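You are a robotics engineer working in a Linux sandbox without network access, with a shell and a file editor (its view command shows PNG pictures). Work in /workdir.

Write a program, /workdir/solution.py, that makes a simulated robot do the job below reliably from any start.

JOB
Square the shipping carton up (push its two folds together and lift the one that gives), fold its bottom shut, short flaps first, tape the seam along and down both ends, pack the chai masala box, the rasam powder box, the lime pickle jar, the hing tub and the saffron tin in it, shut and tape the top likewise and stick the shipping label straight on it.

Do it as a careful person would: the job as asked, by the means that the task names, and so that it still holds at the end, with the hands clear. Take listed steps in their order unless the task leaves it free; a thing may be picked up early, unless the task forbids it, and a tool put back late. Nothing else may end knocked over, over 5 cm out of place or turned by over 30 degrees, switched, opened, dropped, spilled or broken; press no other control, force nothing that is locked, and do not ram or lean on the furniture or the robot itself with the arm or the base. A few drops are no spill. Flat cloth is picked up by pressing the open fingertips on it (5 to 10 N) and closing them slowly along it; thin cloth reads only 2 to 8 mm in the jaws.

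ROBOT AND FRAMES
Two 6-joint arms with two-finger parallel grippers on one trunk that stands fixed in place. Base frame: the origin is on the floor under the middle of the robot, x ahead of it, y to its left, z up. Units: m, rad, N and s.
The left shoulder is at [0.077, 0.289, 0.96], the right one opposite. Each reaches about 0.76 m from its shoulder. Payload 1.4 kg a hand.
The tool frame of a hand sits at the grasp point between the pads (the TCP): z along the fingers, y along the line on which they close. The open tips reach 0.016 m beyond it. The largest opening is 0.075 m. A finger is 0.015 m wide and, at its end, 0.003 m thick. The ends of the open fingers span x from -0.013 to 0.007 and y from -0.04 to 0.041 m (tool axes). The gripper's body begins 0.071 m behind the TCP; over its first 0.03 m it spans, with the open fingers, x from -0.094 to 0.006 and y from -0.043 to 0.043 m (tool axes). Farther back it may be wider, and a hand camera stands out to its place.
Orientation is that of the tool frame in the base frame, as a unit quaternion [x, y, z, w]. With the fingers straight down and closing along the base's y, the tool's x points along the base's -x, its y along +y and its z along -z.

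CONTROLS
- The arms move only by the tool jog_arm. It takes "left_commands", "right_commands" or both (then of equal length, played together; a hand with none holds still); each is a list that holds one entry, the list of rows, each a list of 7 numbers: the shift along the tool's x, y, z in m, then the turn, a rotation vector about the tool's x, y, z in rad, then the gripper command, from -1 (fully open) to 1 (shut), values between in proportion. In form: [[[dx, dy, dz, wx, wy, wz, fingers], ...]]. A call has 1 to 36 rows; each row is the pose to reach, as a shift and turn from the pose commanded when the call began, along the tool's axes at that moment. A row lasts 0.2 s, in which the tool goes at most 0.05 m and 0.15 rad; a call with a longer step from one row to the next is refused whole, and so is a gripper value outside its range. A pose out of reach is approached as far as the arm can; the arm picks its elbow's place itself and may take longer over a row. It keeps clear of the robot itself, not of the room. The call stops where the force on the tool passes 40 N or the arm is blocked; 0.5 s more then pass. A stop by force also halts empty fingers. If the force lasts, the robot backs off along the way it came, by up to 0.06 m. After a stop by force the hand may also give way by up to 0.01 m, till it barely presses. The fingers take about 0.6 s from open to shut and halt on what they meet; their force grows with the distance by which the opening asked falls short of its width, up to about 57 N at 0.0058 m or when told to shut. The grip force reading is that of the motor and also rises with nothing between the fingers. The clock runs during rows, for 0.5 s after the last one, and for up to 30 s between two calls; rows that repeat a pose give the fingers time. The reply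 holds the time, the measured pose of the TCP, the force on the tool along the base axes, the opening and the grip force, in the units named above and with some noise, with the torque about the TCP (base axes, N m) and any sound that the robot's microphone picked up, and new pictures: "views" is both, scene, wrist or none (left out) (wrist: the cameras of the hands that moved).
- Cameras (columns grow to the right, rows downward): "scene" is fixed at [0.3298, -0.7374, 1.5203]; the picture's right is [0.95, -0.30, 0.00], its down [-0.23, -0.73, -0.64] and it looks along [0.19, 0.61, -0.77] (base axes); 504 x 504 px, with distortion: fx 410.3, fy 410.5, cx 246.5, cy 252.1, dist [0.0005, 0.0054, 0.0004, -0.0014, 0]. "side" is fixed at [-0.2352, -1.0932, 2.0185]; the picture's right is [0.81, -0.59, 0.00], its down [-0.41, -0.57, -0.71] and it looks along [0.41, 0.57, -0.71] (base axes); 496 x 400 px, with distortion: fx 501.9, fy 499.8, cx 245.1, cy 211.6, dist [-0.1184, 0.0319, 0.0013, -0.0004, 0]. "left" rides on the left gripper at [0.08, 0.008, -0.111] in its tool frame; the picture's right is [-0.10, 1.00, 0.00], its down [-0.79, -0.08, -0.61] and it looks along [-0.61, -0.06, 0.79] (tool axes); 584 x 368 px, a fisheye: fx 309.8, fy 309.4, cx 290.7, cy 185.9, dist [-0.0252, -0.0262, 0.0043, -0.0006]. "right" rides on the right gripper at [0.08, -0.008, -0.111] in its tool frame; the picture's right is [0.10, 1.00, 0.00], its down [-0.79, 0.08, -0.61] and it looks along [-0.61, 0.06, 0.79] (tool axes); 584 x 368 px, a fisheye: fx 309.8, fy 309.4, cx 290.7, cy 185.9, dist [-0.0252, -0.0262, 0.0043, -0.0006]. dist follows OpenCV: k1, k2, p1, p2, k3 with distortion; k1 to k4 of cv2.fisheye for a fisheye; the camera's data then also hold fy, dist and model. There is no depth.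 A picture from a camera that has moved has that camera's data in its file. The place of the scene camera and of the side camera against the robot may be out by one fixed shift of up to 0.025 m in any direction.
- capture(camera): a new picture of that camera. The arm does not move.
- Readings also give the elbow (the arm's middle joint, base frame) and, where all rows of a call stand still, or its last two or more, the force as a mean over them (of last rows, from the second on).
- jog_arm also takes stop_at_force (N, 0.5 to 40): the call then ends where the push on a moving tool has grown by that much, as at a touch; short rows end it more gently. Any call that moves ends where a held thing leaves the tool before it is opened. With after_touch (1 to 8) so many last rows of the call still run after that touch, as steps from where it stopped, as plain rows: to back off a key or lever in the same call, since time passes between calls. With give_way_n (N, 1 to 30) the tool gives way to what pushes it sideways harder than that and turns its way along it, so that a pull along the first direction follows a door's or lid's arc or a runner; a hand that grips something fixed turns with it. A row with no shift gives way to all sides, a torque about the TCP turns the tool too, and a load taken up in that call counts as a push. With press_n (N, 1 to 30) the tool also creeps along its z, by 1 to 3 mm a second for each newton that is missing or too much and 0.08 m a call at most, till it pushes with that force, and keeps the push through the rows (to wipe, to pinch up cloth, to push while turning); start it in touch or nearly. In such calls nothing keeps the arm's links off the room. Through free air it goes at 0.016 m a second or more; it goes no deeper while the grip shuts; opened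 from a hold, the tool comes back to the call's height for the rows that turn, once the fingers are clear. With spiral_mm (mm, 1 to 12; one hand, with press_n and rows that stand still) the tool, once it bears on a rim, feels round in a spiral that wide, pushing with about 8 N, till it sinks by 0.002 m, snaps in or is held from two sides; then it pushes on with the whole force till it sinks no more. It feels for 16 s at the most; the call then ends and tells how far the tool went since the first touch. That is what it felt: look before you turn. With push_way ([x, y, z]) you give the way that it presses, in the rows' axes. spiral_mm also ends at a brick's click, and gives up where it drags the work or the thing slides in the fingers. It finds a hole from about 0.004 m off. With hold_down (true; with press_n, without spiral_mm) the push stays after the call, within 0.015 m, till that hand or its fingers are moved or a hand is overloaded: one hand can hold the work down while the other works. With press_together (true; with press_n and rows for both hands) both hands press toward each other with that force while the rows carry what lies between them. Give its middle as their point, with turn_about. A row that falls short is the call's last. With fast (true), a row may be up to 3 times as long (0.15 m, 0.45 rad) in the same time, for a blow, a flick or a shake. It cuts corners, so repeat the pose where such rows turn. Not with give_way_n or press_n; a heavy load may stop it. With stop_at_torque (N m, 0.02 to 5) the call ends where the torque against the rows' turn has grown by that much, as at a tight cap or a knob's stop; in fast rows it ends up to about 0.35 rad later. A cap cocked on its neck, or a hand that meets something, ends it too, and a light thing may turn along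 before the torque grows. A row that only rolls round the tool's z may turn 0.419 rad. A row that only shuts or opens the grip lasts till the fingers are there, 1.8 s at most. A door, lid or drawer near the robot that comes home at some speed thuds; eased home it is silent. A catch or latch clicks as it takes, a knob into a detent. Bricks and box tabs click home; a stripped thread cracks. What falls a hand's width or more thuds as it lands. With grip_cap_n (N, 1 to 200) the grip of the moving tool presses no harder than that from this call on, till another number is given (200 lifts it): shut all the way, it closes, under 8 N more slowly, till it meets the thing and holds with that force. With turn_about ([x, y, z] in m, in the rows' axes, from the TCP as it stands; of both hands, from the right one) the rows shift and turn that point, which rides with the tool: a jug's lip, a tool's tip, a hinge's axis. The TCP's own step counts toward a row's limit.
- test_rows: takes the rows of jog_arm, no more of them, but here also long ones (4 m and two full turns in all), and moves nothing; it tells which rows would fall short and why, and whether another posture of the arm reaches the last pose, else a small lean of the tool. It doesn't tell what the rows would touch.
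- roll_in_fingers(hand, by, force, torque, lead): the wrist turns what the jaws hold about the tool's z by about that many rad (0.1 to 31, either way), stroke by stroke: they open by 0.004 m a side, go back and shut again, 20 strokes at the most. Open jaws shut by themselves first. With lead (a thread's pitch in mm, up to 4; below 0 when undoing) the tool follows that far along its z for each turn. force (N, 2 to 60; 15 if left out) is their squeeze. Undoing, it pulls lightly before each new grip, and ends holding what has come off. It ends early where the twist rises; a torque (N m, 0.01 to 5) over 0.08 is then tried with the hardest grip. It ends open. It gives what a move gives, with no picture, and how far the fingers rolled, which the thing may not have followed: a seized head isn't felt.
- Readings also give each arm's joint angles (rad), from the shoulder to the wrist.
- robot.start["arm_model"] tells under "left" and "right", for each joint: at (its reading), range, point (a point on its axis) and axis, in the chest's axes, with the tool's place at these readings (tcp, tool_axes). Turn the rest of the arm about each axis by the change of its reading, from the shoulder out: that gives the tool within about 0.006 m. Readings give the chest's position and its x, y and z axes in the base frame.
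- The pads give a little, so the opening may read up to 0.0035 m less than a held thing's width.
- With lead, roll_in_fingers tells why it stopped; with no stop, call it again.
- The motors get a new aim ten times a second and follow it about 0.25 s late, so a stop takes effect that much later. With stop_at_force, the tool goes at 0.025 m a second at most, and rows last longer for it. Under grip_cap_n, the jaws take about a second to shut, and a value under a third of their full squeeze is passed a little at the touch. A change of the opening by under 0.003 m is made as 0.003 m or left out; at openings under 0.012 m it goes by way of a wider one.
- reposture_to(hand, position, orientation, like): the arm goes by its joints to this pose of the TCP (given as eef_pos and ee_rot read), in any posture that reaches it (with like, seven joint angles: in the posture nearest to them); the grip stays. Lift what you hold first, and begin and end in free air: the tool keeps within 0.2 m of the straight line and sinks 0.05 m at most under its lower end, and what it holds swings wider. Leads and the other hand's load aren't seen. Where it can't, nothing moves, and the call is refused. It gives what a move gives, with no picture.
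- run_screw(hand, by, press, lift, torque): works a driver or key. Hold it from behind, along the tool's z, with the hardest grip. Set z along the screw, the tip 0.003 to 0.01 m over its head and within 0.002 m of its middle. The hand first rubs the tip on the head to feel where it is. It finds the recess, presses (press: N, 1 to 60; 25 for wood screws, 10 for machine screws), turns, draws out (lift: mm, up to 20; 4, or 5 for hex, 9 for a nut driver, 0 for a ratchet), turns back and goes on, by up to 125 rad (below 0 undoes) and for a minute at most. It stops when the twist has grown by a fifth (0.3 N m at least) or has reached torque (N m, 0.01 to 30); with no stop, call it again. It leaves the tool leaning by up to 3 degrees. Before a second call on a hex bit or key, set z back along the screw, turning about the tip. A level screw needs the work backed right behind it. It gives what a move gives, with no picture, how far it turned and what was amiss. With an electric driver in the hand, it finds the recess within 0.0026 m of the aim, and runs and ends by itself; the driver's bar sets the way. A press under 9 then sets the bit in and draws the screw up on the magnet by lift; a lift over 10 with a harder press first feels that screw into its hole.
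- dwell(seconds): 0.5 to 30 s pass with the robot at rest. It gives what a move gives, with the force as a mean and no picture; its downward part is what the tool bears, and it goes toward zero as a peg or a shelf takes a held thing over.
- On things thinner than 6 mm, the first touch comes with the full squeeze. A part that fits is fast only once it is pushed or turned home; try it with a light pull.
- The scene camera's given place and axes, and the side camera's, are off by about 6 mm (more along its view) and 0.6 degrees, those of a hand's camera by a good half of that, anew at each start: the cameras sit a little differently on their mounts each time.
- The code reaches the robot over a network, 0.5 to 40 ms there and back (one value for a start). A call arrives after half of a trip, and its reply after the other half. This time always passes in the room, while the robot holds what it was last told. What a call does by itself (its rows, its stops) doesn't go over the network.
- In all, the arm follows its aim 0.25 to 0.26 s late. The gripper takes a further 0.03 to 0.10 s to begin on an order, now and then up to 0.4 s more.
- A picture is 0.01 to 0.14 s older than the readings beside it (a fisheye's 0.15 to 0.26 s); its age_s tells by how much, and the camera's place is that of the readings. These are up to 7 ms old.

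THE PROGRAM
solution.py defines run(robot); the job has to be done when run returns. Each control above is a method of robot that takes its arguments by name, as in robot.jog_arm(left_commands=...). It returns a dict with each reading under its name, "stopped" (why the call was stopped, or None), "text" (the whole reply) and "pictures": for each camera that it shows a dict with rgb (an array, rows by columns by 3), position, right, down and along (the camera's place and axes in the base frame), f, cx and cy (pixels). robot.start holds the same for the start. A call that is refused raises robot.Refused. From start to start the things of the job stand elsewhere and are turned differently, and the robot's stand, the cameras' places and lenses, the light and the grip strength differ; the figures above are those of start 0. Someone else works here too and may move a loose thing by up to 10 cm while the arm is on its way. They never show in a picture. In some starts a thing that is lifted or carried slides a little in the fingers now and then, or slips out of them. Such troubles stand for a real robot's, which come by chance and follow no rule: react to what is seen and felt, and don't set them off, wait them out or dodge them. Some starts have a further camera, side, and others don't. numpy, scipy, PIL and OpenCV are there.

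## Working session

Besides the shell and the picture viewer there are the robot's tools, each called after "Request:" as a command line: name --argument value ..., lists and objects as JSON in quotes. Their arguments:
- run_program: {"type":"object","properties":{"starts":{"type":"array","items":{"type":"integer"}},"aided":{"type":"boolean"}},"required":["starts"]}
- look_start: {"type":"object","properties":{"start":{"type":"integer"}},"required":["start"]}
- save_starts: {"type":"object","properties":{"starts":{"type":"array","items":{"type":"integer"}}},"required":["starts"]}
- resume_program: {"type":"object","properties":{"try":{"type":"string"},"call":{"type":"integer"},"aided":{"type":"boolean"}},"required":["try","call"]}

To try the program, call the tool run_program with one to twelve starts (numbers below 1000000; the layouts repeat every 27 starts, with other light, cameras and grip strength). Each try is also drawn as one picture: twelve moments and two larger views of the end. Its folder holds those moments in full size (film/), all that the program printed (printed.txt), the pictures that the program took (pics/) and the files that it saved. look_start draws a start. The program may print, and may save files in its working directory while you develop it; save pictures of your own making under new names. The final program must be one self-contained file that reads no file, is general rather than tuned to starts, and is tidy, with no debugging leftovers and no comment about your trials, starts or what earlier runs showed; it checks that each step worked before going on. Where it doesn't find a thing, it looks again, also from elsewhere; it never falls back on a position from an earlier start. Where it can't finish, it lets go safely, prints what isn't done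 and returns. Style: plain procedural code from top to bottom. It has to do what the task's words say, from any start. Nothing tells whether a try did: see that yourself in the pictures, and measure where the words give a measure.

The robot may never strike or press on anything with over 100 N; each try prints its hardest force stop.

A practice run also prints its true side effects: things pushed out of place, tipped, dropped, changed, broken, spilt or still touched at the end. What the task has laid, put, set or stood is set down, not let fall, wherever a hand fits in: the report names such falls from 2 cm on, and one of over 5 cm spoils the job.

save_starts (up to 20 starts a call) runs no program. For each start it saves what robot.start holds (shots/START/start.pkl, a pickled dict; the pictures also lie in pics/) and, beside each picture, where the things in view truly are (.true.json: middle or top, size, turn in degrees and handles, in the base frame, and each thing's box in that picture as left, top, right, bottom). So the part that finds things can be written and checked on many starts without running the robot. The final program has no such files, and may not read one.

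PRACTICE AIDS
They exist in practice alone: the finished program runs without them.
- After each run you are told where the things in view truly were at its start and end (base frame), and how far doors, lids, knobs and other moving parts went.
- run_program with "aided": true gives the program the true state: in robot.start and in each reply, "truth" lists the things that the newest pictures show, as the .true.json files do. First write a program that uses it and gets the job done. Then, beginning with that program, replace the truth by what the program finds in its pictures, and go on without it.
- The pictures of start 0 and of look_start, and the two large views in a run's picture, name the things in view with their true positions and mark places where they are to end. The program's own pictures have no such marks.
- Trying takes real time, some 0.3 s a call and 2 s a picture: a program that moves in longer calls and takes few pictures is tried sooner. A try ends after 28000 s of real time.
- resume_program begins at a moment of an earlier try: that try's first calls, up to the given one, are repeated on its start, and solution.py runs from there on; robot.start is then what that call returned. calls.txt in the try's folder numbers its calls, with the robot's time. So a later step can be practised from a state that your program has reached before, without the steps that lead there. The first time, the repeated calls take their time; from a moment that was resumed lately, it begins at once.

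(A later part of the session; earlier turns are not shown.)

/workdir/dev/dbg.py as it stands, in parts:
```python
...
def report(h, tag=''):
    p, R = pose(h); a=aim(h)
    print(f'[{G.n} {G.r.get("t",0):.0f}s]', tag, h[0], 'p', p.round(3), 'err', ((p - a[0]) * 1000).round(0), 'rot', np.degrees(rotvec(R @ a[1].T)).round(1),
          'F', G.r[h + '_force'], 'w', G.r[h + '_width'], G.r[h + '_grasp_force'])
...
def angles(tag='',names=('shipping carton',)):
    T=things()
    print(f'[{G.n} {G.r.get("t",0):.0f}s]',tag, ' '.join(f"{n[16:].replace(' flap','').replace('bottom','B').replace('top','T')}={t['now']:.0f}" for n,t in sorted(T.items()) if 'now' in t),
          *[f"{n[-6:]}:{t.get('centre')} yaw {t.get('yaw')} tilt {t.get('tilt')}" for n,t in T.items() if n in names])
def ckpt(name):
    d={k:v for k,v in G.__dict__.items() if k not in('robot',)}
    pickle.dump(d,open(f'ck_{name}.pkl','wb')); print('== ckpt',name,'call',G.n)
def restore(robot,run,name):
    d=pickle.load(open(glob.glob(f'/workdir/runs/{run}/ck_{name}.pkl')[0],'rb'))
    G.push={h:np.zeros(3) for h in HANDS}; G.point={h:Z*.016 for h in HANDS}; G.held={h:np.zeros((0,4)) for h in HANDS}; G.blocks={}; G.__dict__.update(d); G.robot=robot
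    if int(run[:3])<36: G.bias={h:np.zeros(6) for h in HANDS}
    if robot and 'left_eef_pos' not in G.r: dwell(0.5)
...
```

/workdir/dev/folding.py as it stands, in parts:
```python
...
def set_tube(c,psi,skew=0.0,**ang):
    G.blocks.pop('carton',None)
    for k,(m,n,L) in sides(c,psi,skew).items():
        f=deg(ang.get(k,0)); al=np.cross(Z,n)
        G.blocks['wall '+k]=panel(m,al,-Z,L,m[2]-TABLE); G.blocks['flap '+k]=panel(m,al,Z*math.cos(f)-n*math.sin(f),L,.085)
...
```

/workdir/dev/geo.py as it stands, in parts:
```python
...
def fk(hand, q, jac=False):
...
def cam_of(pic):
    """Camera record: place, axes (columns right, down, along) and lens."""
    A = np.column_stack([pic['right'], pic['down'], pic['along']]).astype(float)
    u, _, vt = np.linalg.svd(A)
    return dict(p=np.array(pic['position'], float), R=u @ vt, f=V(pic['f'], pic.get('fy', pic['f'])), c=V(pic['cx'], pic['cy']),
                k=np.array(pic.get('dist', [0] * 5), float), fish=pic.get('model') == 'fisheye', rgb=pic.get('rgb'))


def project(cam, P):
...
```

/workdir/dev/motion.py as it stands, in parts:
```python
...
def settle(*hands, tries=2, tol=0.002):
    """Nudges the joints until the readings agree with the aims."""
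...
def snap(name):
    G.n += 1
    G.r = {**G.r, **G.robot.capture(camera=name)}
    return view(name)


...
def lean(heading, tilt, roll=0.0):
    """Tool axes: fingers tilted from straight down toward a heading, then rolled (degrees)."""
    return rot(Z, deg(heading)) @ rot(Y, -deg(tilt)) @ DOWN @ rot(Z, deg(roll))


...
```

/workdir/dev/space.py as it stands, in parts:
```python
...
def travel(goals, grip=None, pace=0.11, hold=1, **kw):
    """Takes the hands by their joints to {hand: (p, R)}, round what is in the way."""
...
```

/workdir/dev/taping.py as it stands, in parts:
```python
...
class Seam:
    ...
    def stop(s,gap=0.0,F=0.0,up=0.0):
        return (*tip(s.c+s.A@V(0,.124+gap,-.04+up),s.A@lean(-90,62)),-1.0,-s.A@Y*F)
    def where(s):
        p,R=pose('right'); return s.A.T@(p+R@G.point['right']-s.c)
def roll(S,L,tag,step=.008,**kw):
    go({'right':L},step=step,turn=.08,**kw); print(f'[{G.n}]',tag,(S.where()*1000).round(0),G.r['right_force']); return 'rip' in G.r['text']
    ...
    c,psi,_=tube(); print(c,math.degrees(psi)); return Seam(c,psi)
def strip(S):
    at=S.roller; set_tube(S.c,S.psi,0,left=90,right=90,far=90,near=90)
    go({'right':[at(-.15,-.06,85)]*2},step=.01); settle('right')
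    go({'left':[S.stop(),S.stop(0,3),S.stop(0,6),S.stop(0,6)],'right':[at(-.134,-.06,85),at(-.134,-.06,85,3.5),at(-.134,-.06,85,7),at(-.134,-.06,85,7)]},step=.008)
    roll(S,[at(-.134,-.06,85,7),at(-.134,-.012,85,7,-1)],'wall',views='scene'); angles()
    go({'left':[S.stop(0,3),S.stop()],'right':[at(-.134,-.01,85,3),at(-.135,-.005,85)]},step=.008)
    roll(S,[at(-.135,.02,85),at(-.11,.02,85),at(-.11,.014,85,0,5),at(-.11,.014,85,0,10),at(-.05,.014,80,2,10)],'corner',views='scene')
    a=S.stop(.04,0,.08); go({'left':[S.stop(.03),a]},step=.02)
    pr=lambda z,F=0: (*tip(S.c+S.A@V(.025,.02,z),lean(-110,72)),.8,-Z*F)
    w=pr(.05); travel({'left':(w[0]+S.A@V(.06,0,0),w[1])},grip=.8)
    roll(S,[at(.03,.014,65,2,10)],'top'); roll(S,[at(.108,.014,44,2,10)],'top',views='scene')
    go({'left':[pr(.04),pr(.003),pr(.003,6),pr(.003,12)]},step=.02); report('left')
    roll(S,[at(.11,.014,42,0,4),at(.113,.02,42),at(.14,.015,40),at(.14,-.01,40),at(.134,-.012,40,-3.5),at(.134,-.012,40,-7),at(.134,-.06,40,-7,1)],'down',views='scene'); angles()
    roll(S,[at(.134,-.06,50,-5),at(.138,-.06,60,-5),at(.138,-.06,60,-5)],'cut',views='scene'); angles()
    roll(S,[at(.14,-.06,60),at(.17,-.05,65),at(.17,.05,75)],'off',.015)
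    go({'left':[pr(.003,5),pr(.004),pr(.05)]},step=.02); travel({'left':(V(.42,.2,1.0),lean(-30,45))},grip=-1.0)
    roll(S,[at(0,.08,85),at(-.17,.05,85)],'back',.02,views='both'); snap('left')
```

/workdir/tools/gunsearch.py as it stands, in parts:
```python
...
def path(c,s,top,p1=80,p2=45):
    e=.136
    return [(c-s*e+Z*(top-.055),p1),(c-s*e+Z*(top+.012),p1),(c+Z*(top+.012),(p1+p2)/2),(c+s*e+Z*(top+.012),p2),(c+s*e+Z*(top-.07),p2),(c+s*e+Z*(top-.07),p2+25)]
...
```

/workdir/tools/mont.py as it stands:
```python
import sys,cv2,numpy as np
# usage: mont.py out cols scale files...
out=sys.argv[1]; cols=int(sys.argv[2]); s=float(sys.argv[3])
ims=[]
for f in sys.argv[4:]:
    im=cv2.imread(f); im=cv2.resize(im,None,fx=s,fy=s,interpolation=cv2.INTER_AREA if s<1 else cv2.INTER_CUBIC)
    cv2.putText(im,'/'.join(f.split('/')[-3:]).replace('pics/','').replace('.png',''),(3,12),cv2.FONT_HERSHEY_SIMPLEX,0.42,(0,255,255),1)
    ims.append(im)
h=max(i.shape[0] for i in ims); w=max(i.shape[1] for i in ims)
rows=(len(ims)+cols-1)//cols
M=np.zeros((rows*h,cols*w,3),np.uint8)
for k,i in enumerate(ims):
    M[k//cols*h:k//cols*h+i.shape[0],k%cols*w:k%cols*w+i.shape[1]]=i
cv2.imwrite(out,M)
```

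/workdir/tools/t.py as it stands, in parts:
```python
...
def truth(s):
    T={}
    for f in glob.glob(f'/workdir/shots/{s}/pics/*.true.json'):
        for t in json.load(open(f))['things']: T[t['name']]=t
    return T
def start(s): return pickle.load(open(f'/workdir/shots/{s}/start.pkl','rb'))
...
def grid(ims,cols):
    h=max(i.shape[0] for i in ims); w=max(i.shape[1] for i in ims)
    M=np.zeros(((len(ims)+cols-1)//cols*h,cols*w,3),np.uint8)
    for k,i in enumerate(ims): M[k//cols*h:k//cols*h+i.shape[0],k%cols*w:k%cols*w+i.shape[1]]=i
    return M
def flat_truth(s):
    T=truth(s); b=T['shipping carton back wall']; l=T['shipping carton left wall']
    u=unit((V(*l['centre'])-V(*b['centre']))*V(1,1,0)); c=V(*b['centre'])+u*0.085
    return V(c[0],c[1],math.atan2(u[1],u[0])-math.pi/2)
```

```bash
cd /workdir; cat runs/056_start5/printed.txt | tail -40; cat runs/056_start5/calls.txt | tail -25; ls runs/056_start5 runs/056_start5/pics | head -60; cat tools/last.sh tools/crop.py tools/t.py
```

```text
   note 126 ['heard: rip, rip']
[126] tack [-7.  0. 15.] [1.6, -1.1, 6.5]
   note 127 ['heard: rip']
[127] cut [ 17. -19.  46.] [-2.1, -1.6, 11.5]
   note 128 ['heard: snap']
[128] off [  -4. -165.   43.] [4.2, -1.0, 0.8]
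[129 310s] left off back B=90 back wall=90 front B=90 left B=90 left T=-0 left wall=90 right B=90 carton:[0.361, -0.139, 0.876] yaw -86.0 tilt 90
[129 310s]  l p [ 0.441 -0.027  0.959] err [-1.  9. -7.] rot [2.6 0.9 1.1] F [-1.0, 1.6, -3.3] w 0.0751 0.0
== ckpt tack call 129
[133 320s] turned back B=90 back wall=90 front B=90 left B=90 left T=-0 left wall=90 right B=90 carton:[0.376, -0.185, 0.876] yaw -42.0 tilt 90
[133 320s]  l p [ 0.325 -0.035  0.885] err [-10.   6. -10.] rot [ 2.5  2.3 -0.3] F [-4.1, 6.1, 0.9] w 0.0751 0.0
[133 320s]  r p [ 0.548 -0.222  1.075] err [-7.  1.  8.] rot [ 2.1  0.8 -0.2] F [-6.2, -1.0, -8.7] w 0.0219 59.1
[ 0.4345 -0.1205  0.927 ] 48.659281518660805
== ckpt turned call 135
[140] wall [  -4. -116.   -4.] [-2.5, -3.3, -8.0]
[140 327s]  back B=90 back T=0 back wall=90 front B=90 front T=0 left B=90 left T=-0 left wall=90 right B=90 carton:[0.37, -0.18, 0.887] yaw -42.0 tilt 90
[142] corner [ -43. -100.  -14.] [9.9, -7.5, -0.1]
[145] top [-76.  80. -53.] [4.1, 2.0, -0.5]
[146] top [-14. 154. -44.] [-1.1, -5.7, -6.2]
[147 350s]  l p [ 0.461 -0.056  0.941] err [19. 19.  6.] rot [ 0.5 -5.   3.2] F [-2.4, 5.4, 17.7] w 0.007 0.3
[148] down [-31.  74. -30.] [-1.9, 0.3, -1.8]
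[148 355s]  back B=90 back T=5 back wall=90 front B=90 left B=90 left wall=90 right B=90 right wall=90 carton:[0.352, 0.032, 0.876] yaw -131.0 tilt 90
[149] cut [-26.  78. -41.] [-0.7, -0.2, -6.6]
[149 357s]  back B=90 back T=5 back wall=90 front B=90 left B=90 left wall=90 right B=90 right wall=90 carton:[0.352, 0.032, 0.876] yaw -131.0 tilt 90
[150] off [  2. 171.  59.] [-1.8, -2.3, -8.5]
[153] back [   2. -170.   59.] [-7.0, 1.9, -10.0]
== ckpt taped call 154
130 313.9 s jog_arm
131 314.8 s jog_arm
132 316.3 s jog_arm
133 320.0 s jog_arm
134 320.0 s capture
135 320.1 s capture
136 321.2 s jog_arm
137 322.3 s jog_arm
138 323.3 s jog_arm
139 325.2 s jog_arm
140 327.1 s jog_arm
141 328.5 s jog_arm
142 333.1 s jog_arm
143 335.0 s jog_arm
144 340.0 s jog_arm
145 343.9 s jog_arm
146 348.4 s jog_arm
147 350.3 s jog_arm
148 354.9 s jog_arm
149 357.4 s jog_arm
150 360.4 s jog_arm
151 362.3 s jog_arm
152 366.6 s jog_arm
153 371.2 s jog_arm
154 371.2 s capture
runs/056_start5:
calls.txt
ck_tack.pkl
ck_taped.pkl
ck_turned.pkl
film
film.png
joints.log
pics
printed.txt
solution.py

runs/056_start5/pics:
162_right.json
162_right.png
162_scene.json
162_scene.png
166_scene.json
166_scene.png
168_scene.json
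168_scene.png
169_scene.json
169_scene.png
173_scene.json
173_scene.png
174_side.json
174_side.png
175_scene.json
175_scene.png
180_scene.json
180_scene.png
182_scene.json
182_scene.png
186_scene.json
186_scene.png
188_scene.json
188_scene.png
189_scene.json
189_scene.png
193_right.json
193_right.png
193_scene.json
193_scene.png
194_left.json
194_left.png
#!/bin/bash
# montage of the pictures of the newest run: last.sh cols scale [glob]
d=$(ls -dt /workdir/runs/*/ | head -1)
python3 /workdir/tools/mont.py /workdir/v/a.png $1 $2 $(ls $d/pics/${3:-*}.png | grep -v /000_)
import cv2,numpy as np,sys,glob,os
# crop.py x0 y0 x1 y1 scale cols [glob] : crops of the newest run's scene pictures
x0,y0,x1,y1=map(int,sys.argv[1:5]); s=float(sys.argv[5]); cols=int(sys.argv[6])
d=max(glob.glob('/workdir/runs/*/'),key=os.path.getmtime) if not os.environ.get('RUN') else glob.glob('/workdir/runs/'+os.environ['RUN']+'*/')[0]
fs=sorted(f for g in (sys.argv[7:] or ['*_scene']) for f in glob.glob(d+'pics/'+g+'.png') if '/000_' not in f)
ims=[]
for f in fs:
    im=cv2.resize(cv2.imread(f)[y0:y1,x0:x1],None,fx=s,fy=s,interpolation=cv2.INTER_CUBIC); cv2.putText(im,os.path.basename(f)[:3],(2,14),0,.5,(0,255,255),1); ims.append(im)
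while len(ims)%cols: ims.append(ims[0]*0)
cv2.imwrite('/workdir/v/a.png',np.vstack([np.hstack(ims[i:i+cols]) for i in range(0,len(ims),cols)]))
import sys; sys.path.insert(0,'/workdir/dev')
from geo import *
import pickle,json,glob
def truth(s):
    T={}
    for f in glob.glob(f'/workdir/shots/{s}/pics/*.true.json'):
        for t in json.load(open(f))['things']: T[t['name']]=t
    return T
def start(s): return pickle.load(open(f'/workdir/shots/{s}/start.pkl','rb'))
def loadcam(f):
    f=f.replace('.png','')
    d=json.load(open(f+'.json')); d['rgb']=cv2.imread(f+'.png')[...,::-1].copy(); return cam_of(d)
def big(cam,s=2): return cv2.resize(cam['rgb'][...,::-1],None,fx=s,fy=s,interpolation=cv2.INTER_CUBIC)
def line(im,cam,a,b,col=(0,255,0),s=2,n=12):
    P=np.linspace(a,b,n); px=(project(cam,P)+0.5)*s-0.5
    cv2.polylines(im,[np.round(px*8).astype(np.int32)],False,col,1,cv2.LINE_AA,3)
def poly(im,cam,P,col=(0,255,0),s=2):
    for i in range(len(P)): line(im,cam,P[i],P[(i+1)%len(P)],col,s)
def grid(ims,cols):
    h=max(i.shape[0] for i in ims); w=max(i.shape[1] for i in ims)
    M=np.zeros(((len(ims)+cols-1)//cols*h,cols*w,3),np.uint8)
    for k,i in enumerate(ims): M[k//cols*h:k//cols*h+i.shape[0],k%cols*w:k%cols*w+i.shape[1]]=i
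    return M
def flat_truth(s):
    T=truth(s); b=T['shipping carton back wall']; l=T['shipping carton left wall']
    u=unit((V(*l['centre'])-V(*b['centre']))*V(1,1,0)); c=V(*b['centre'])+u*0.085
    return V(c[0],c[1],math.atan2(u[1],u[0])-math.pi/2)
```

View /workdir/runs/056_start5/film.png

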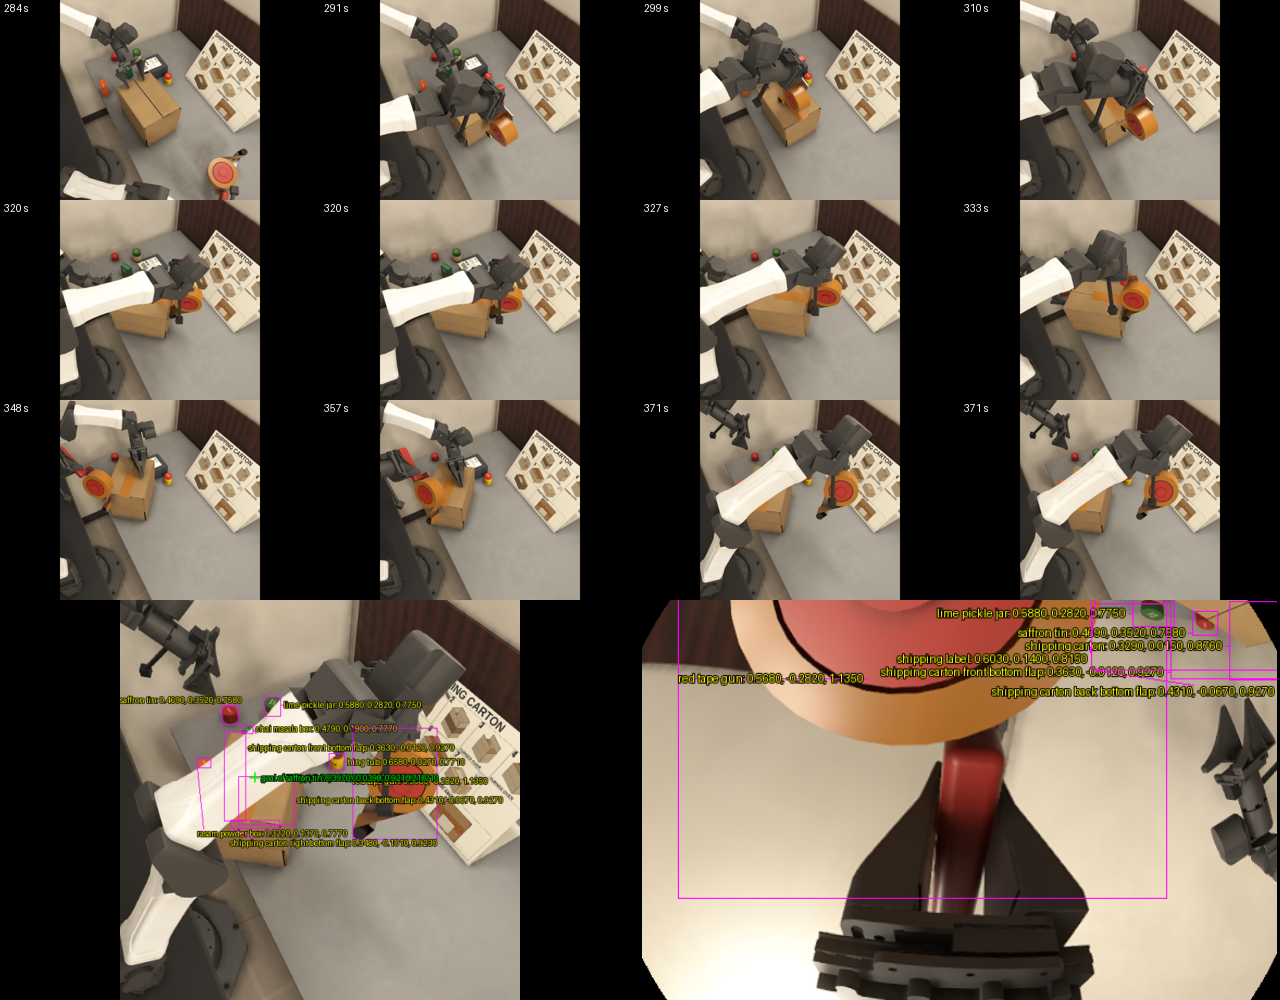

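```bash
cd /workdir; python3 - <<'E'
s=open('dev/taping.py').read()
s=s[:s.index('def strip(S)')]
s+='''def strip(S,N=14,W=8.5,H=3.5):
    at=S.roller; set_tube(S.c,S.psi,0,left=90,right=90,far=90,near=90)
    pr=lambda z,N=0,H=0: (*tip(S.c+S.A@V(.055,.02,z),lean(-100,50,-45)),1.0,S.A@V(0,H,-N))
    go({'left':[S.stop(.03),S.stop(.04,0,.08)],'right':[at(-.155,-.062,85)]*2},step=.015); 
    travel({'left':pr(.03)},grip=1.0); settle('left','right')
    go({'left':[pr(.004),pr(.002,N/2),pr(.002,N),pr(.002,N)]},step=.01); report('left')
    def both(R,L,tag,**kw):
        go({'right':R,'left':L},step=.008,turn=.08,**kw); print(f'[{G.n}]',tag,(S.where()*1000).round(0),G.r['right_force'],G.r['left_force'])
    both([at(-.134,-.062,85),at(-.134,-.062,85,W/2),at(-.134,-.062,85,W),at(-.134,-.062,85,W)],[pr(.002,N),pr(.002,N,-H/2),pr(.002,N,-H)],'on wall',views='scene'); angles()
    roll(S,[at(-.134,-.012,85,W,-1)],'wall',views='scene'); angles()
    both([at(-.134,-.01,85,W/2),at(-.135,-.005,85)],[pr(.002,N,-H/2),pr(.002,N)],'ease')
    roll(S,[at(-.135,.02,85),at(-.11,.02,85),at(-.11,.014,85,0,5),at(-.11,.014,85,0,10),at(-.05,.014,80,1,10)],'corner',views='scene'); angles()
    roll(S,[at(.03,.014,65,1,10)],'top'); roll(S,[at(.108,.014,44,1,10)],'top',views='scene'); angles()
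    roll(S,[at(.11,.014,42,0,4),at(.113,.02,42),at(.14,.015,40),at(.14,-.01,40)],'over',views='scene'); angles()
    both([at(.134,-.012,40,-W/2),at(.134,-.012,40,-W),at(.134,-.012,40,-W)],[pr(.002,N,H/2),pr(.002,N,H)],'on wall 2',views='scene'); angles()
    roll(S,[at(.134,-.065,40,-W,1)],'down',views='scene'); angles()
    both([at(.134,-.065,40,-W/2),at(.14,-.065,40)],[pr(.002,N,H/2),pr(.002,N)],'ease')
    roll(S,[at(.17,-.06,50),at(.17,.05,70)],'off',.015,views='scene')
    go({'left':[pr(.003,5),pr(.004),pr(.05)]},step=.02); travel({'left':(V(.42,.2,1.0),lean(-30,45))},grip=-1.0)
    roll(S,[at(0,.1,85),at(-.17,.08,85)],'back',.02,views='both'); snap('left'); snap('side')
'''
open('dev/taping.py','w').write(s)
E
cat > solution.py <<'E'
import sys; sys.path.insert(0, '/workdir/dev')
from taping import *
def run(robot):
    restore(robot,'056_start5','turned'); S=Seam(*G.box)
    strip(S); ckpt('taped')
E
```

```text
(no output)
```

Request:
resume_program --try "056_start5" --call 135 --aided true

```text
start 5: the program ran to its end; ended at 372 s after 21 calls; force stops 0; side effects: order gun is still touched; picture: runs/057_start5/film.png
truly, at the start (base frame, m): shipping carton middle [0.478, -0.105, 0.742], turned -90.0 degrees; chai masala box middle [0.479, 0.19, 0.777], turned -68.0 degrees; shipping carton inside top [0.433, -0.105, 0.828], turned -90.0 degrees; rasam powder box middle [0.333, 0.112, 0.777], turned 81.0 degrees; lime pickle jar middle [0.588, 0.282, 0.775], turned -138.0 degrees; hing tub middle [0.658, 0.027, 0.771], turned -71.0 degrees; saffron tin middle [0.469, 0.352, 0.758], turned 96.0 degrees; shipping label middle [0.603, 0.14, 0.815], turned -90.0 degrees; shipping carton left bottom flap middle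 [0.388, -0.07, 0.749], turned to 0.0 degrees (shut 90.0, open 0.0); shipping carton front bottom flap middle [0.384, -0.105, 0.742], turned to 0.0 degrees (shut 90.0, open 0.0); shipping carton left wall middle [0.478, -0.07, 0.749], turned to 2.0 degrees (shut 90.0, open 0.0); shipping carton back bottom flap middle [0.384, -0.275, 0.752], turned to 0.0 degrees (shut 90.0, open 0.0); shipping carton right bottom flap middle [0.388, -0.31, 0.745], turned to -0.0 degrees (shut 90.0, open 0.0); shipping carton back wall middle [0.478, -0.275, 0.752], turned to 178.0 degrees (shut 90.0, open 0.0); label feeder middle [0.629, 0.14, 0.777], turned -90.0 degrees; shipping carton left top flap middle [0.568, -0.07, 0.749], turned to 0.0 degrees (shut 90.0, open 0.0)
truly, at the end (base frame, m): shipping carton middle [0.266, -0.045, 0.876], turned -72.0 degrees; chai masala box middle [0.479, 0.19, 0.777], turned -68.0 degrees; shipping carton inside top [0.348, -0.018, 0.921], turned -72.0 degrees; rasam powder box middle [0.322, 0.138, 0.777], turned 82.0 degrees; lime pickle jar middle [0.588, 0.282, 0.775], turned -138.0 degrees; hing tub middle [0.658, 0.027, 0.771], turned -71.0 degrees; saffron tin middle [0.469, 0.352, 0.758], turned 96.0 degrees; shipping label middle [0.603, 0.14, 0.815], turned -90.0 degrees; red tape gun middle [0.572, -0.266, 1.112], turned -105.0 degrees; shipping carton left bottom flap middle [0.323, 0.056, 0.923], turned to 89.7 degrees (shut 90.0, open 0.0); shipping carton left wall middle [0.31, 0.097, 0.876], turned to 89.4 degrees (shut 90.0, open 0.0); shipping carton back bottom flap middle [0.39, -0.005, 0.927], turned to 90.0 degrees (shut 90.0, open 0.0); shipping carton back wall middle [0.431, 0.008, 0.876], turned to 90.6 degrees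 (shut 90.0, open 0.0); shipping carton left top flap middle [0.31, 0.097, 0.787], turned to -0.0 degrees (shut 90.0, open 0.0); shipping carton front bottom flap middle [0.307, -0.031, 0.927], turned to 90.0 degrees (shut 90.0, open 0.0); shipping carton back top flap middle [0.432, 0.009, 0.783], turned to -1.5 degrees (shut 90.0, open 0.0)
truly, parts that move: shipping carton left bottom flap turns from 90 (shut) to 0 (open) degrees: 0 at the start, 0 to 90 on the way, 89.7 at the end; shipping carton front bottom flap turns from 90 (shut) to 0 (open) degrees: 0 at the start, 0 to 90.3 on the way, 90 at the end; shipping carton left wall turns from 90 (shut) to 0 (open) degrees: 2 at the start, 2 to 89.5 on the way, 89.4 at the end; shipping carton back bottom flap turns from 90 (shut) to 0 (open) degrees: 0 at the start, 0 to 90.3 on the way, 90 at the end; shipping carton right bottom flap turns from 90 (shut) to 0 (open) degrees: -0 at the start, -0 to 90 on the way, 89.7 at the end; shipping carton back wall turns from 90 (shut) to 0 (open) degrees: 178 at the start, 90.5 to 178 on the way, 90.6 at the end; shipping carton left top flap turns from 90 (shut) to 0 (open) degrees: 0 at the start, 0 to 0 on the way, -0 at the end; shipping carton right wall turns from 90 (shut) to 0 (open) degrees: 89.5 at the start, 89.4 to 89.5 on the way, 89.4 at the end
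[140 332s]  l p [ 0.448 -0.05   0.94 ] err [-10.   4.   0.] rot [1.5 1.  0.2] F [-5.8, 2.6, 16.9] w 0.0 43.2
[141] on wall [-12. -96. -64.] [9.9, -5.6, -1.0] [-0.1, -0.6, 16.0]
[141 334s]  back B=90 back wall=90 front B=90 left B=90 left wall=90 right B=90 right wall=90 carton:[0.348, -0.16, 0.876] yaw -47.0 tilt 90
[142] wall [-21. -81. -15.] [-3.3, -3.9, -9.1]
[142 336s]  back B=90 back T=-0 back wall=90 front B=90 left B=90 right B=90 right wall=90 carton:[0.334, -0.146, 0.876] yaw -50.0 tilt 90
[143] ease [  -7. -112.   -5.] [-4.4, 1.4, -8.1] [0.5, -0.3, 17.5]
[144] corner [-56. -67. -31.] [8.8, -4.8, -1.1]
[144 342s]  back B=90 back T=-0 back wall=90 front B=90 left B=90 right B=90 right wall=90 carton:[0.327, -0.138, 0.876] yaw -52.0 tilt 90
[145] top [-76.   3. -27.] [8.2, -2.8, 1.3]
[146] top [-27.  86.  12.] [0.3, -3.1, 0.7]
[146 350s]  back B=90 back T=-3 back wall=91 front B=90 left B=90 right B=90 right wall=89 carton:[0.272, -0.048, 0.876] yaw -72.0 tilt 90
[147] over [  3. 126.  19.] [-0.7, 0.7, 2.8]
[147 353s]  back B=90 back T=-3 back wall=91 front B=90 left B=90 right B=90 right wall=89 carton:[0.272, -0.048, 0.876] yaw -72.0 tilt 90
[148] on wall 2 [-30.  70.  26.] [-1.0, 6.2, -3.4] [3.8, -2.4, 18.1]
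[148 355s]  back B=90 back T=-3 back wall=91 front B=90 left B=90 right B=90 right wall=89 carton:[0.272, -0.048, 0.876] yaw -72.0 tilt 90
[149] down [-57.  36.  12.] [-1.3, -1.5, 1.7]
[149 357s]  back B=90 back T=-3 back wall=91 front B=90 left B=90 right B=90 right wall=89 carton:[0.272, -0.048, 0.876] yaw -72.0 tilt 90
[150] ease [-41.  66.  13.] [0.1, -3.9, 3.9] [1.8, -1.4, 16.9]
[151] off [  0. 169.  60.] [-3.1, -3.2, -8.1]
   !! reach left 2 -0.086 [ 0.52  1.12  0.24  1.4   0.76 -0.28] [ 0.4579 -0.0539  0.9873]
   !! reach right 1 -0.198 [-0.07  0.71  0.24  1.35  0.85 -0.63] [ 0.575  -0.2401  1.2025]
[154] back [ -11. -153.   52.] [-4.9, 0.8, -6.8]
== ckpt taped call 156
```

```bash
cd /workdir; python3 tools/crop.py 80 90 400 380 1.25 4; cat > tools/jl.py <<'E'
import sys,glob,os; sys.path.insert(0,'/workdir/dev')
from geo import *
d=max(glob.glob('/workdir/runs/*/'),key=os.path.getmtime) if not os.environ.get('RUN') else glob.glob('/workdir/runs/'+os.environ['RUN']+'*/')[0]
a,b=int(sys.argv[1]),int(sys.argv[2])
for l in open(d+'joints.log'):
    n,h,q,way,qc,qr,push,load,F=eval(l)
    if a<=n<=b and (len(sys.argv)<4 or h==sys.argv[3]):
        t=lambda q:(fk(h,q)[0]+fk(h,q)[1][:,2]*.016).round(3)
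        print(n,h[0],'aim',t(q),'cmd',t(qc),'read',t(qr),'push',np.round(push,1),'F',F,'dq',(np.array(qc)-qr).round(2))
E
python3 tools/jl.py 139 150 left
```

```text
139 l aim [ 0.46  -0.069  0.957] cmd [ 0.428 -0.048  0.865] read [ 0.42  -0.061  0.932] push [0. 0. 0.] F [-2.4, 3.5, 14.1] dq [ 0.02  0.19 -0.2   0.09  0.18 -0.04]
140 l aim [ 0.46  -0.069  0.93 ] cmd [ 0.45 -0.03  0.85] read [ 0.442 -0.061  0.928] push [  0.   0. -14.] F [-5.8, 2.6, 16.9] dq [ 0.    0.13 -0.03  0.05  0.2  -0.06]
141 l aim [ 0.46  -0.069  0.93 ] cmd [ 0.468 -0.039  0.852] read [ 0.468 -0.069  0.927] push [  2.6  -2.3 -14. ] F [-0.1, -0.6, 16.0] dq [ 0.    0.12 -0.02  0.07  0.17 -0.06]
143 l aim [ 0.46  -0.069  0.93 ] cmd [ 0.45 -0.03  0.85] read [ 0.469 -0.068  0.927] push [  0.   0. -14.] F [0.5, -0.3, 17.5] dq [ 0.    0.12 -0.01  0.15  0.15 -0.05]
148 l aim [ 0.46  -0.069  0.93 ] cmd [ 0.434 -0.023  0.849] read [ 0.46  -0.062  0.926] push [ -2.6   2.3 -14. ] F [3.8, -2.4, 18.1] dq [ 0.    0.13 -0.02  0.17  0.14 -0.04]
150 l aim [ 0.46  -0.069  0.93 ] cmd [ 0.45 -0.03  0.85] read [ 0.462 -0.062  0.927] push [  0.   0. -14.] F [1.8, -1.4, 16.9] dq [ 0.01  0.13 -0.02  0.11  0.15 -0.04]
```

View /workdir/v/a.png

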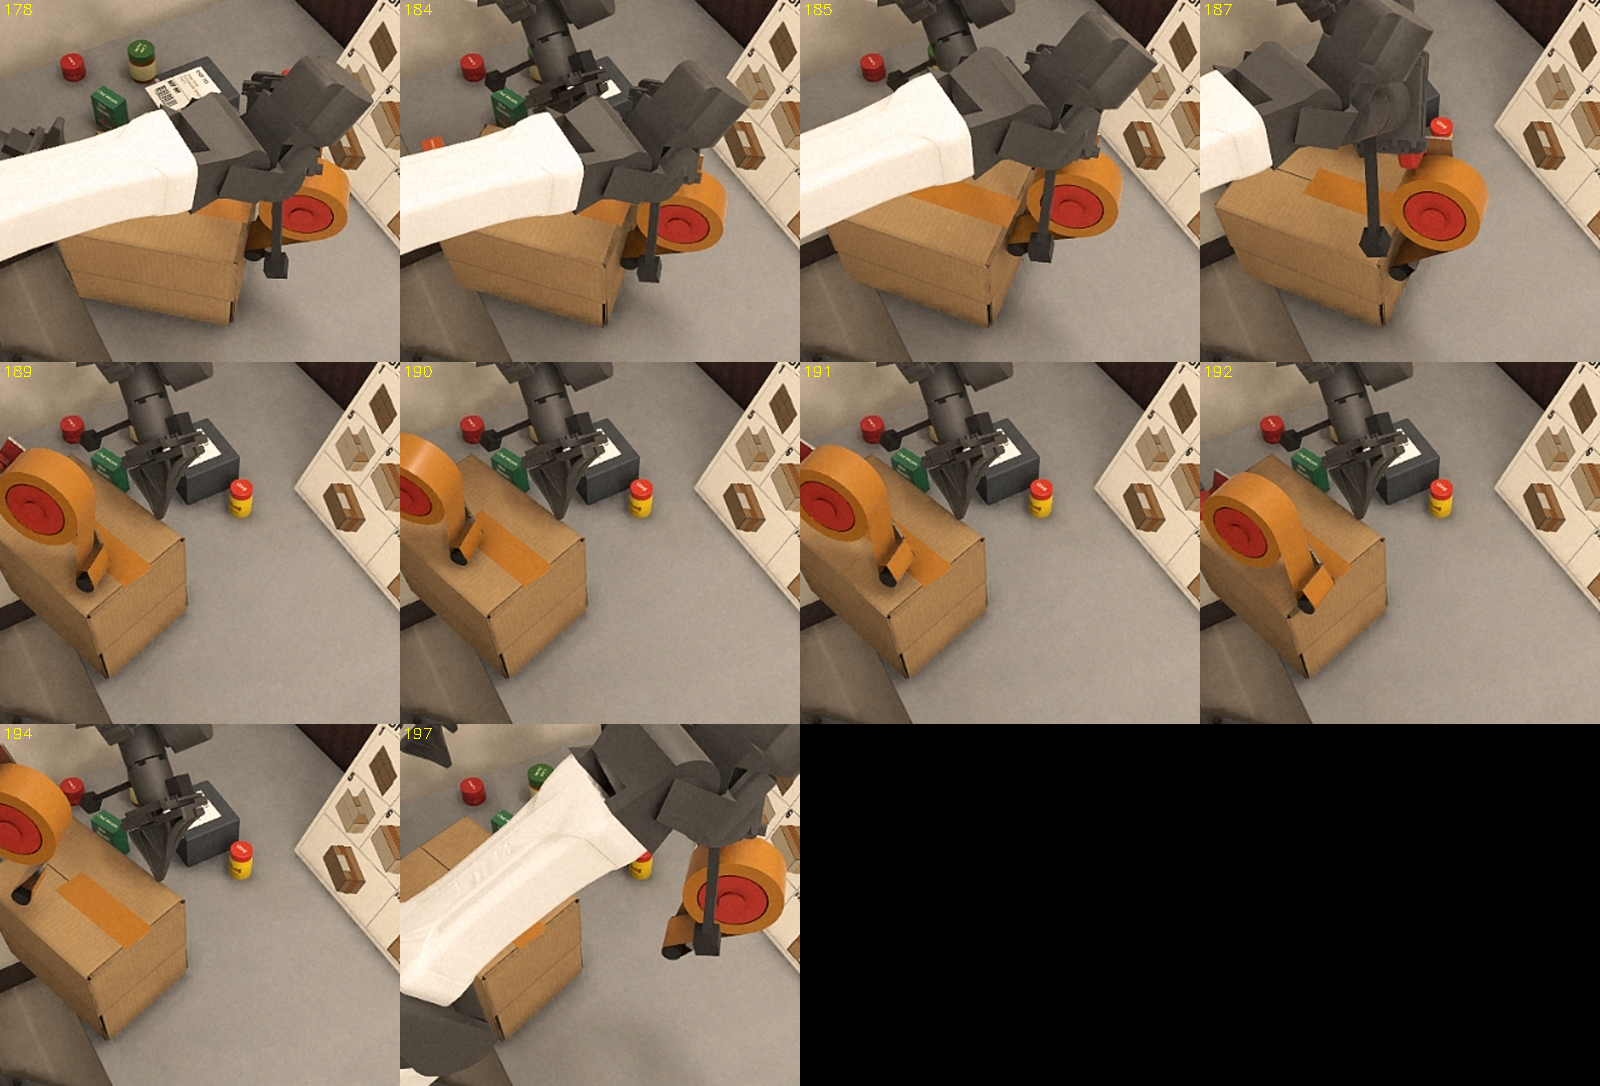

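```bash
cd /workdir
cat tools/s1.py | head -60; python3 - <<'E'
import sys; sys.path.insert(0,'/workdir/tools')
from t import *
for s in range(27):
    T=truth(s); print(s, flat_truth(s).round(2), [ (n[:8], t['centre'][:2], t.get('yaw')) for n,t in T.items() if n in('label feeder','shipping label') or 'poster' in n or 'sheet' in n or 'gun' in n])
print(sorted(set(n for s in range(27) for n in truth(s))))
E
```

```text
import sys,pickle; sys.path.insert(0,'/workdir/dev')
from taping import *
restore(None,'056_start5','turned'); 
for k in list(G.blocks):
    if k not in('table','wall','stand'): G.blocks.pop(k)
G.grip['right']=.4; G.grip['left']=1
def leadof(h,q,F):
    l=lead(h,q,np.zeros(6),F); return np.abs(l).max(), np.linalg.norm(fk(h,q+l)[0]-fk(h,q)[0])
PATH=((-.134,-.055,85),(-.134,.01,85),(-.06,.014,85),(-.03,.014,80),(0,.014,75),(.03,.014,70),(.06,.014,65),(.09,.014,55),(.12,.014,42),(.134,0,40),(.134,-.06,40),(.134,-.06,60),(.17,-.03,65))
for sd,cx,cy in ((140,.44,-.13),(140,.42,-.1),(150,.42,-.1),(150,.44,-.07),(155,.44,-.05)):
    A=rot(Z,deg(sd-90)); s=A@Y
    for top in (.927,.843):
        c=V(cx,cy,top)
        S=[solve('right',*on(gun(c+A@V(0,u,z),s,ps),G.g)) for u,z,ps in PATH]
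        m=min(x[1] for x in S)
        B=[balls('right',q) for q,_ in S]; mate=(np.vstack([b[0] for b in B]),np.concatenate([b[1] for b in B]))
        res=[]
        for u,v in ((0,.055),(.02,.055)):
          for hd in range(-130,-29,10):
            for a in (35,45,55,65,75):
              for roll in (0,-90,-45):
                p,R=tip(c+A@V(v,u,.002),lean(hd,a,roll)); q,ml=solve('left',p,R)
                if ml<.2: continue
                lj,lc=leadof('left',q,-Z*14)
                P,r=balls('left',q); D=(np.linalg.norm(P[:,None]-mate[0],axis=2)-r[:,None]-mate[1]).min(1)
                low=gaps(P[22:],r[22:],[block(c-Z*.09,deg(sd-90),(.17,.24,.18)),*G.blocks.values()]).min()
                if low>.01: res.append((round(min(D[22:].min(),.04)*2-lc,3),round(D[22:].min(),3),round(D[:22].min(),3),'lead',round(lc,3),round(lj,2),round(ml,2),u,v,hd,a,roll))
        print(sd,cx,cy,top,round(m,2))
        for r in sorted(res)[::-1][:2]: print('    ',r)
0 [ 0.53 -0.24  0.  ] [('shipping', [0.653, 0.09], -90.0), ('label fe', [0.679, 0.09], -90.0)]
1 [ 0.54 -0.26 -0.03] [('shipping', [0.598, 0.054], -99.0), ('label fe', [0.623, 0.05], -99.0)]
2 [ 0.52 -0.2   0.07] [('shipping', [0.686, 0.109], -65.0)]
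3 [ 0.44 -0.26 -0.16] [('shipping', [0.573, 0.09], -110.0)]
4 [ 0.49 -0.17 -0.23] [('shipping', [0.591, 0.217], -65.0), ('label fe', [0.614, 0.227], -65.0)]
5 [ 0.48 -0.19  0.  ] [('shipping', [0.603, 0.14], -90.0), ('label fe', [0.629, 0.14], -90.0)]
6 [ 0.5  -0.22  0.32] [('shipping', [0.678, 0.136], -88.0)]
7 [ 0.44 -0.29 -0.03] [('shipping', [0.627, 0.043], -64.0)]
8 [ 0.45 -0.2   0.36] [('shipping', [0.585, 0.163], -117.0), ('label fe', [0.608, 0.151], -117.0)]
9 [ 0.46 -0.29  0.15] [('shipping', [0.623, 0.09], -62.0)]
10 [ 0.45 -0.27 -0.13] [('shipping', [0.525, 0.056], -78.0), ('label fe', [0.55, 0.062], -78.0)]
11 [ 0.44 -0.25 -0.23] [('shipping', [0.568, 0.049], -69.0)]
12 [ 0.51 -0.08  1.48] [('shipping', [0.655, 0.145], -75.0)]
13 [ 0.54 -0.13 -4.55] [('shipping', [0.642, 0.146], -82.0)]
14 [ 0.53 -0.21  0.37] [('shipping', [0.693, 0.138], -110.0)]
15 [ 0.51 -0.19 -0.1 ] [('shipping', [0.708, 0.064], -83.0)]
16 [ 0.39 -0.22 -0.06] [('shipping', [0.553, 0.09], -90.0)]
17 [ 0.48 -0.24  0.4 ] [('shipping', [0.658, 0.091], -110.0)]
18 [ 0.53 -0.24  0.  ] [('shipping', [0.653, 0.09], -90.0)]
19 [ 0.49 -0.21  0.08] [('shipping', [0.702, 0.078], -54.0)]
20 [ 0.47 -0.23  0.16] [('shipping', [0.572, 0.15], -79.0)]
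21 [ 0.49 -0.22 -0.  ] [('shipping', [0.651, 0.138], -93.0)]
22 [ 0.51 -0.23 -0.42] [('shipping', [0.671, 0.101], -112.0)]
23 [ 0.52 -0.23 -0.56] [('shipping', [0.627, 0.053], -91.0), ('label fe', [0.653, 0.052], -91.0)]
24 [ 0.4  -0.23 -0.02] [('shipping', [0.489, 0.167], -86.0), ('label fe', [0.515, 0.168], -86.0)]
25 [ 0.52 -0.26  0.19] [('shipping', [0.702, -0.019], -71.0)]
26 [ 0.54 -0.23  0.24] [('shipping', [0.679, 0.086], -109.0)]
['chai masala box', 'hing tub', 'label feeder', 'lime pickle jar', 'rasam powder box', 'saffron tin', 'shipping carton', 'shipping carton back bottom flap', 'shipping carton back top flap', 'shipping carton back wall', 'shipping carton front bottom flap', 'shipping carton front top flap', 'shipping carton inside', 'shipping carton left bottom flap', 'shipping carton left top flap', 'shipping carton left wall', 'shipping carton right bottom flap', 'shipping carton right wall', 'shipping label']
```

```bash
cd /workdir; python3 - <<'E'
import sys; sys.path.insert(0,'/workdir/tools')
from t import *
ims=[]
for s in range(27):
    cam=cam_of(start(s)['pictures']['scene'])
    xs=np.arange(1.0,0.15,-0.003); ys=np.arange(0.5,-0.9,-0.0045)
    xs=np.arange(1.0,0.15,-0.0045)
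    P=np.stack([*np.meshgrid(xs,ys,indexing='ij'),np.full((len(xs),len(ys)),.74)],-1)
    px=project(cam,P).astype(np.float32); im=cv2.remap(cam['rgb'][...,::-1].copy(),px[...,0],px[...,1],cv2.INTER_LINEAR)
    for x in (.3,.5,.7): 
        r=int((1-x)/.0045); im[r,::4]=(0,255,0)
    for y in (0,-.2,-.4): 
        c=int((.5-y)/.0045); im[::4,c]=(0,255,0)
    cv2.putText(im,str(s),(2,14),0,.5,(0,255,255),1); ims.append(im)
cv2.imwrite('v/a.png',grid(ims,5))
E
```

```text
(no output)
```

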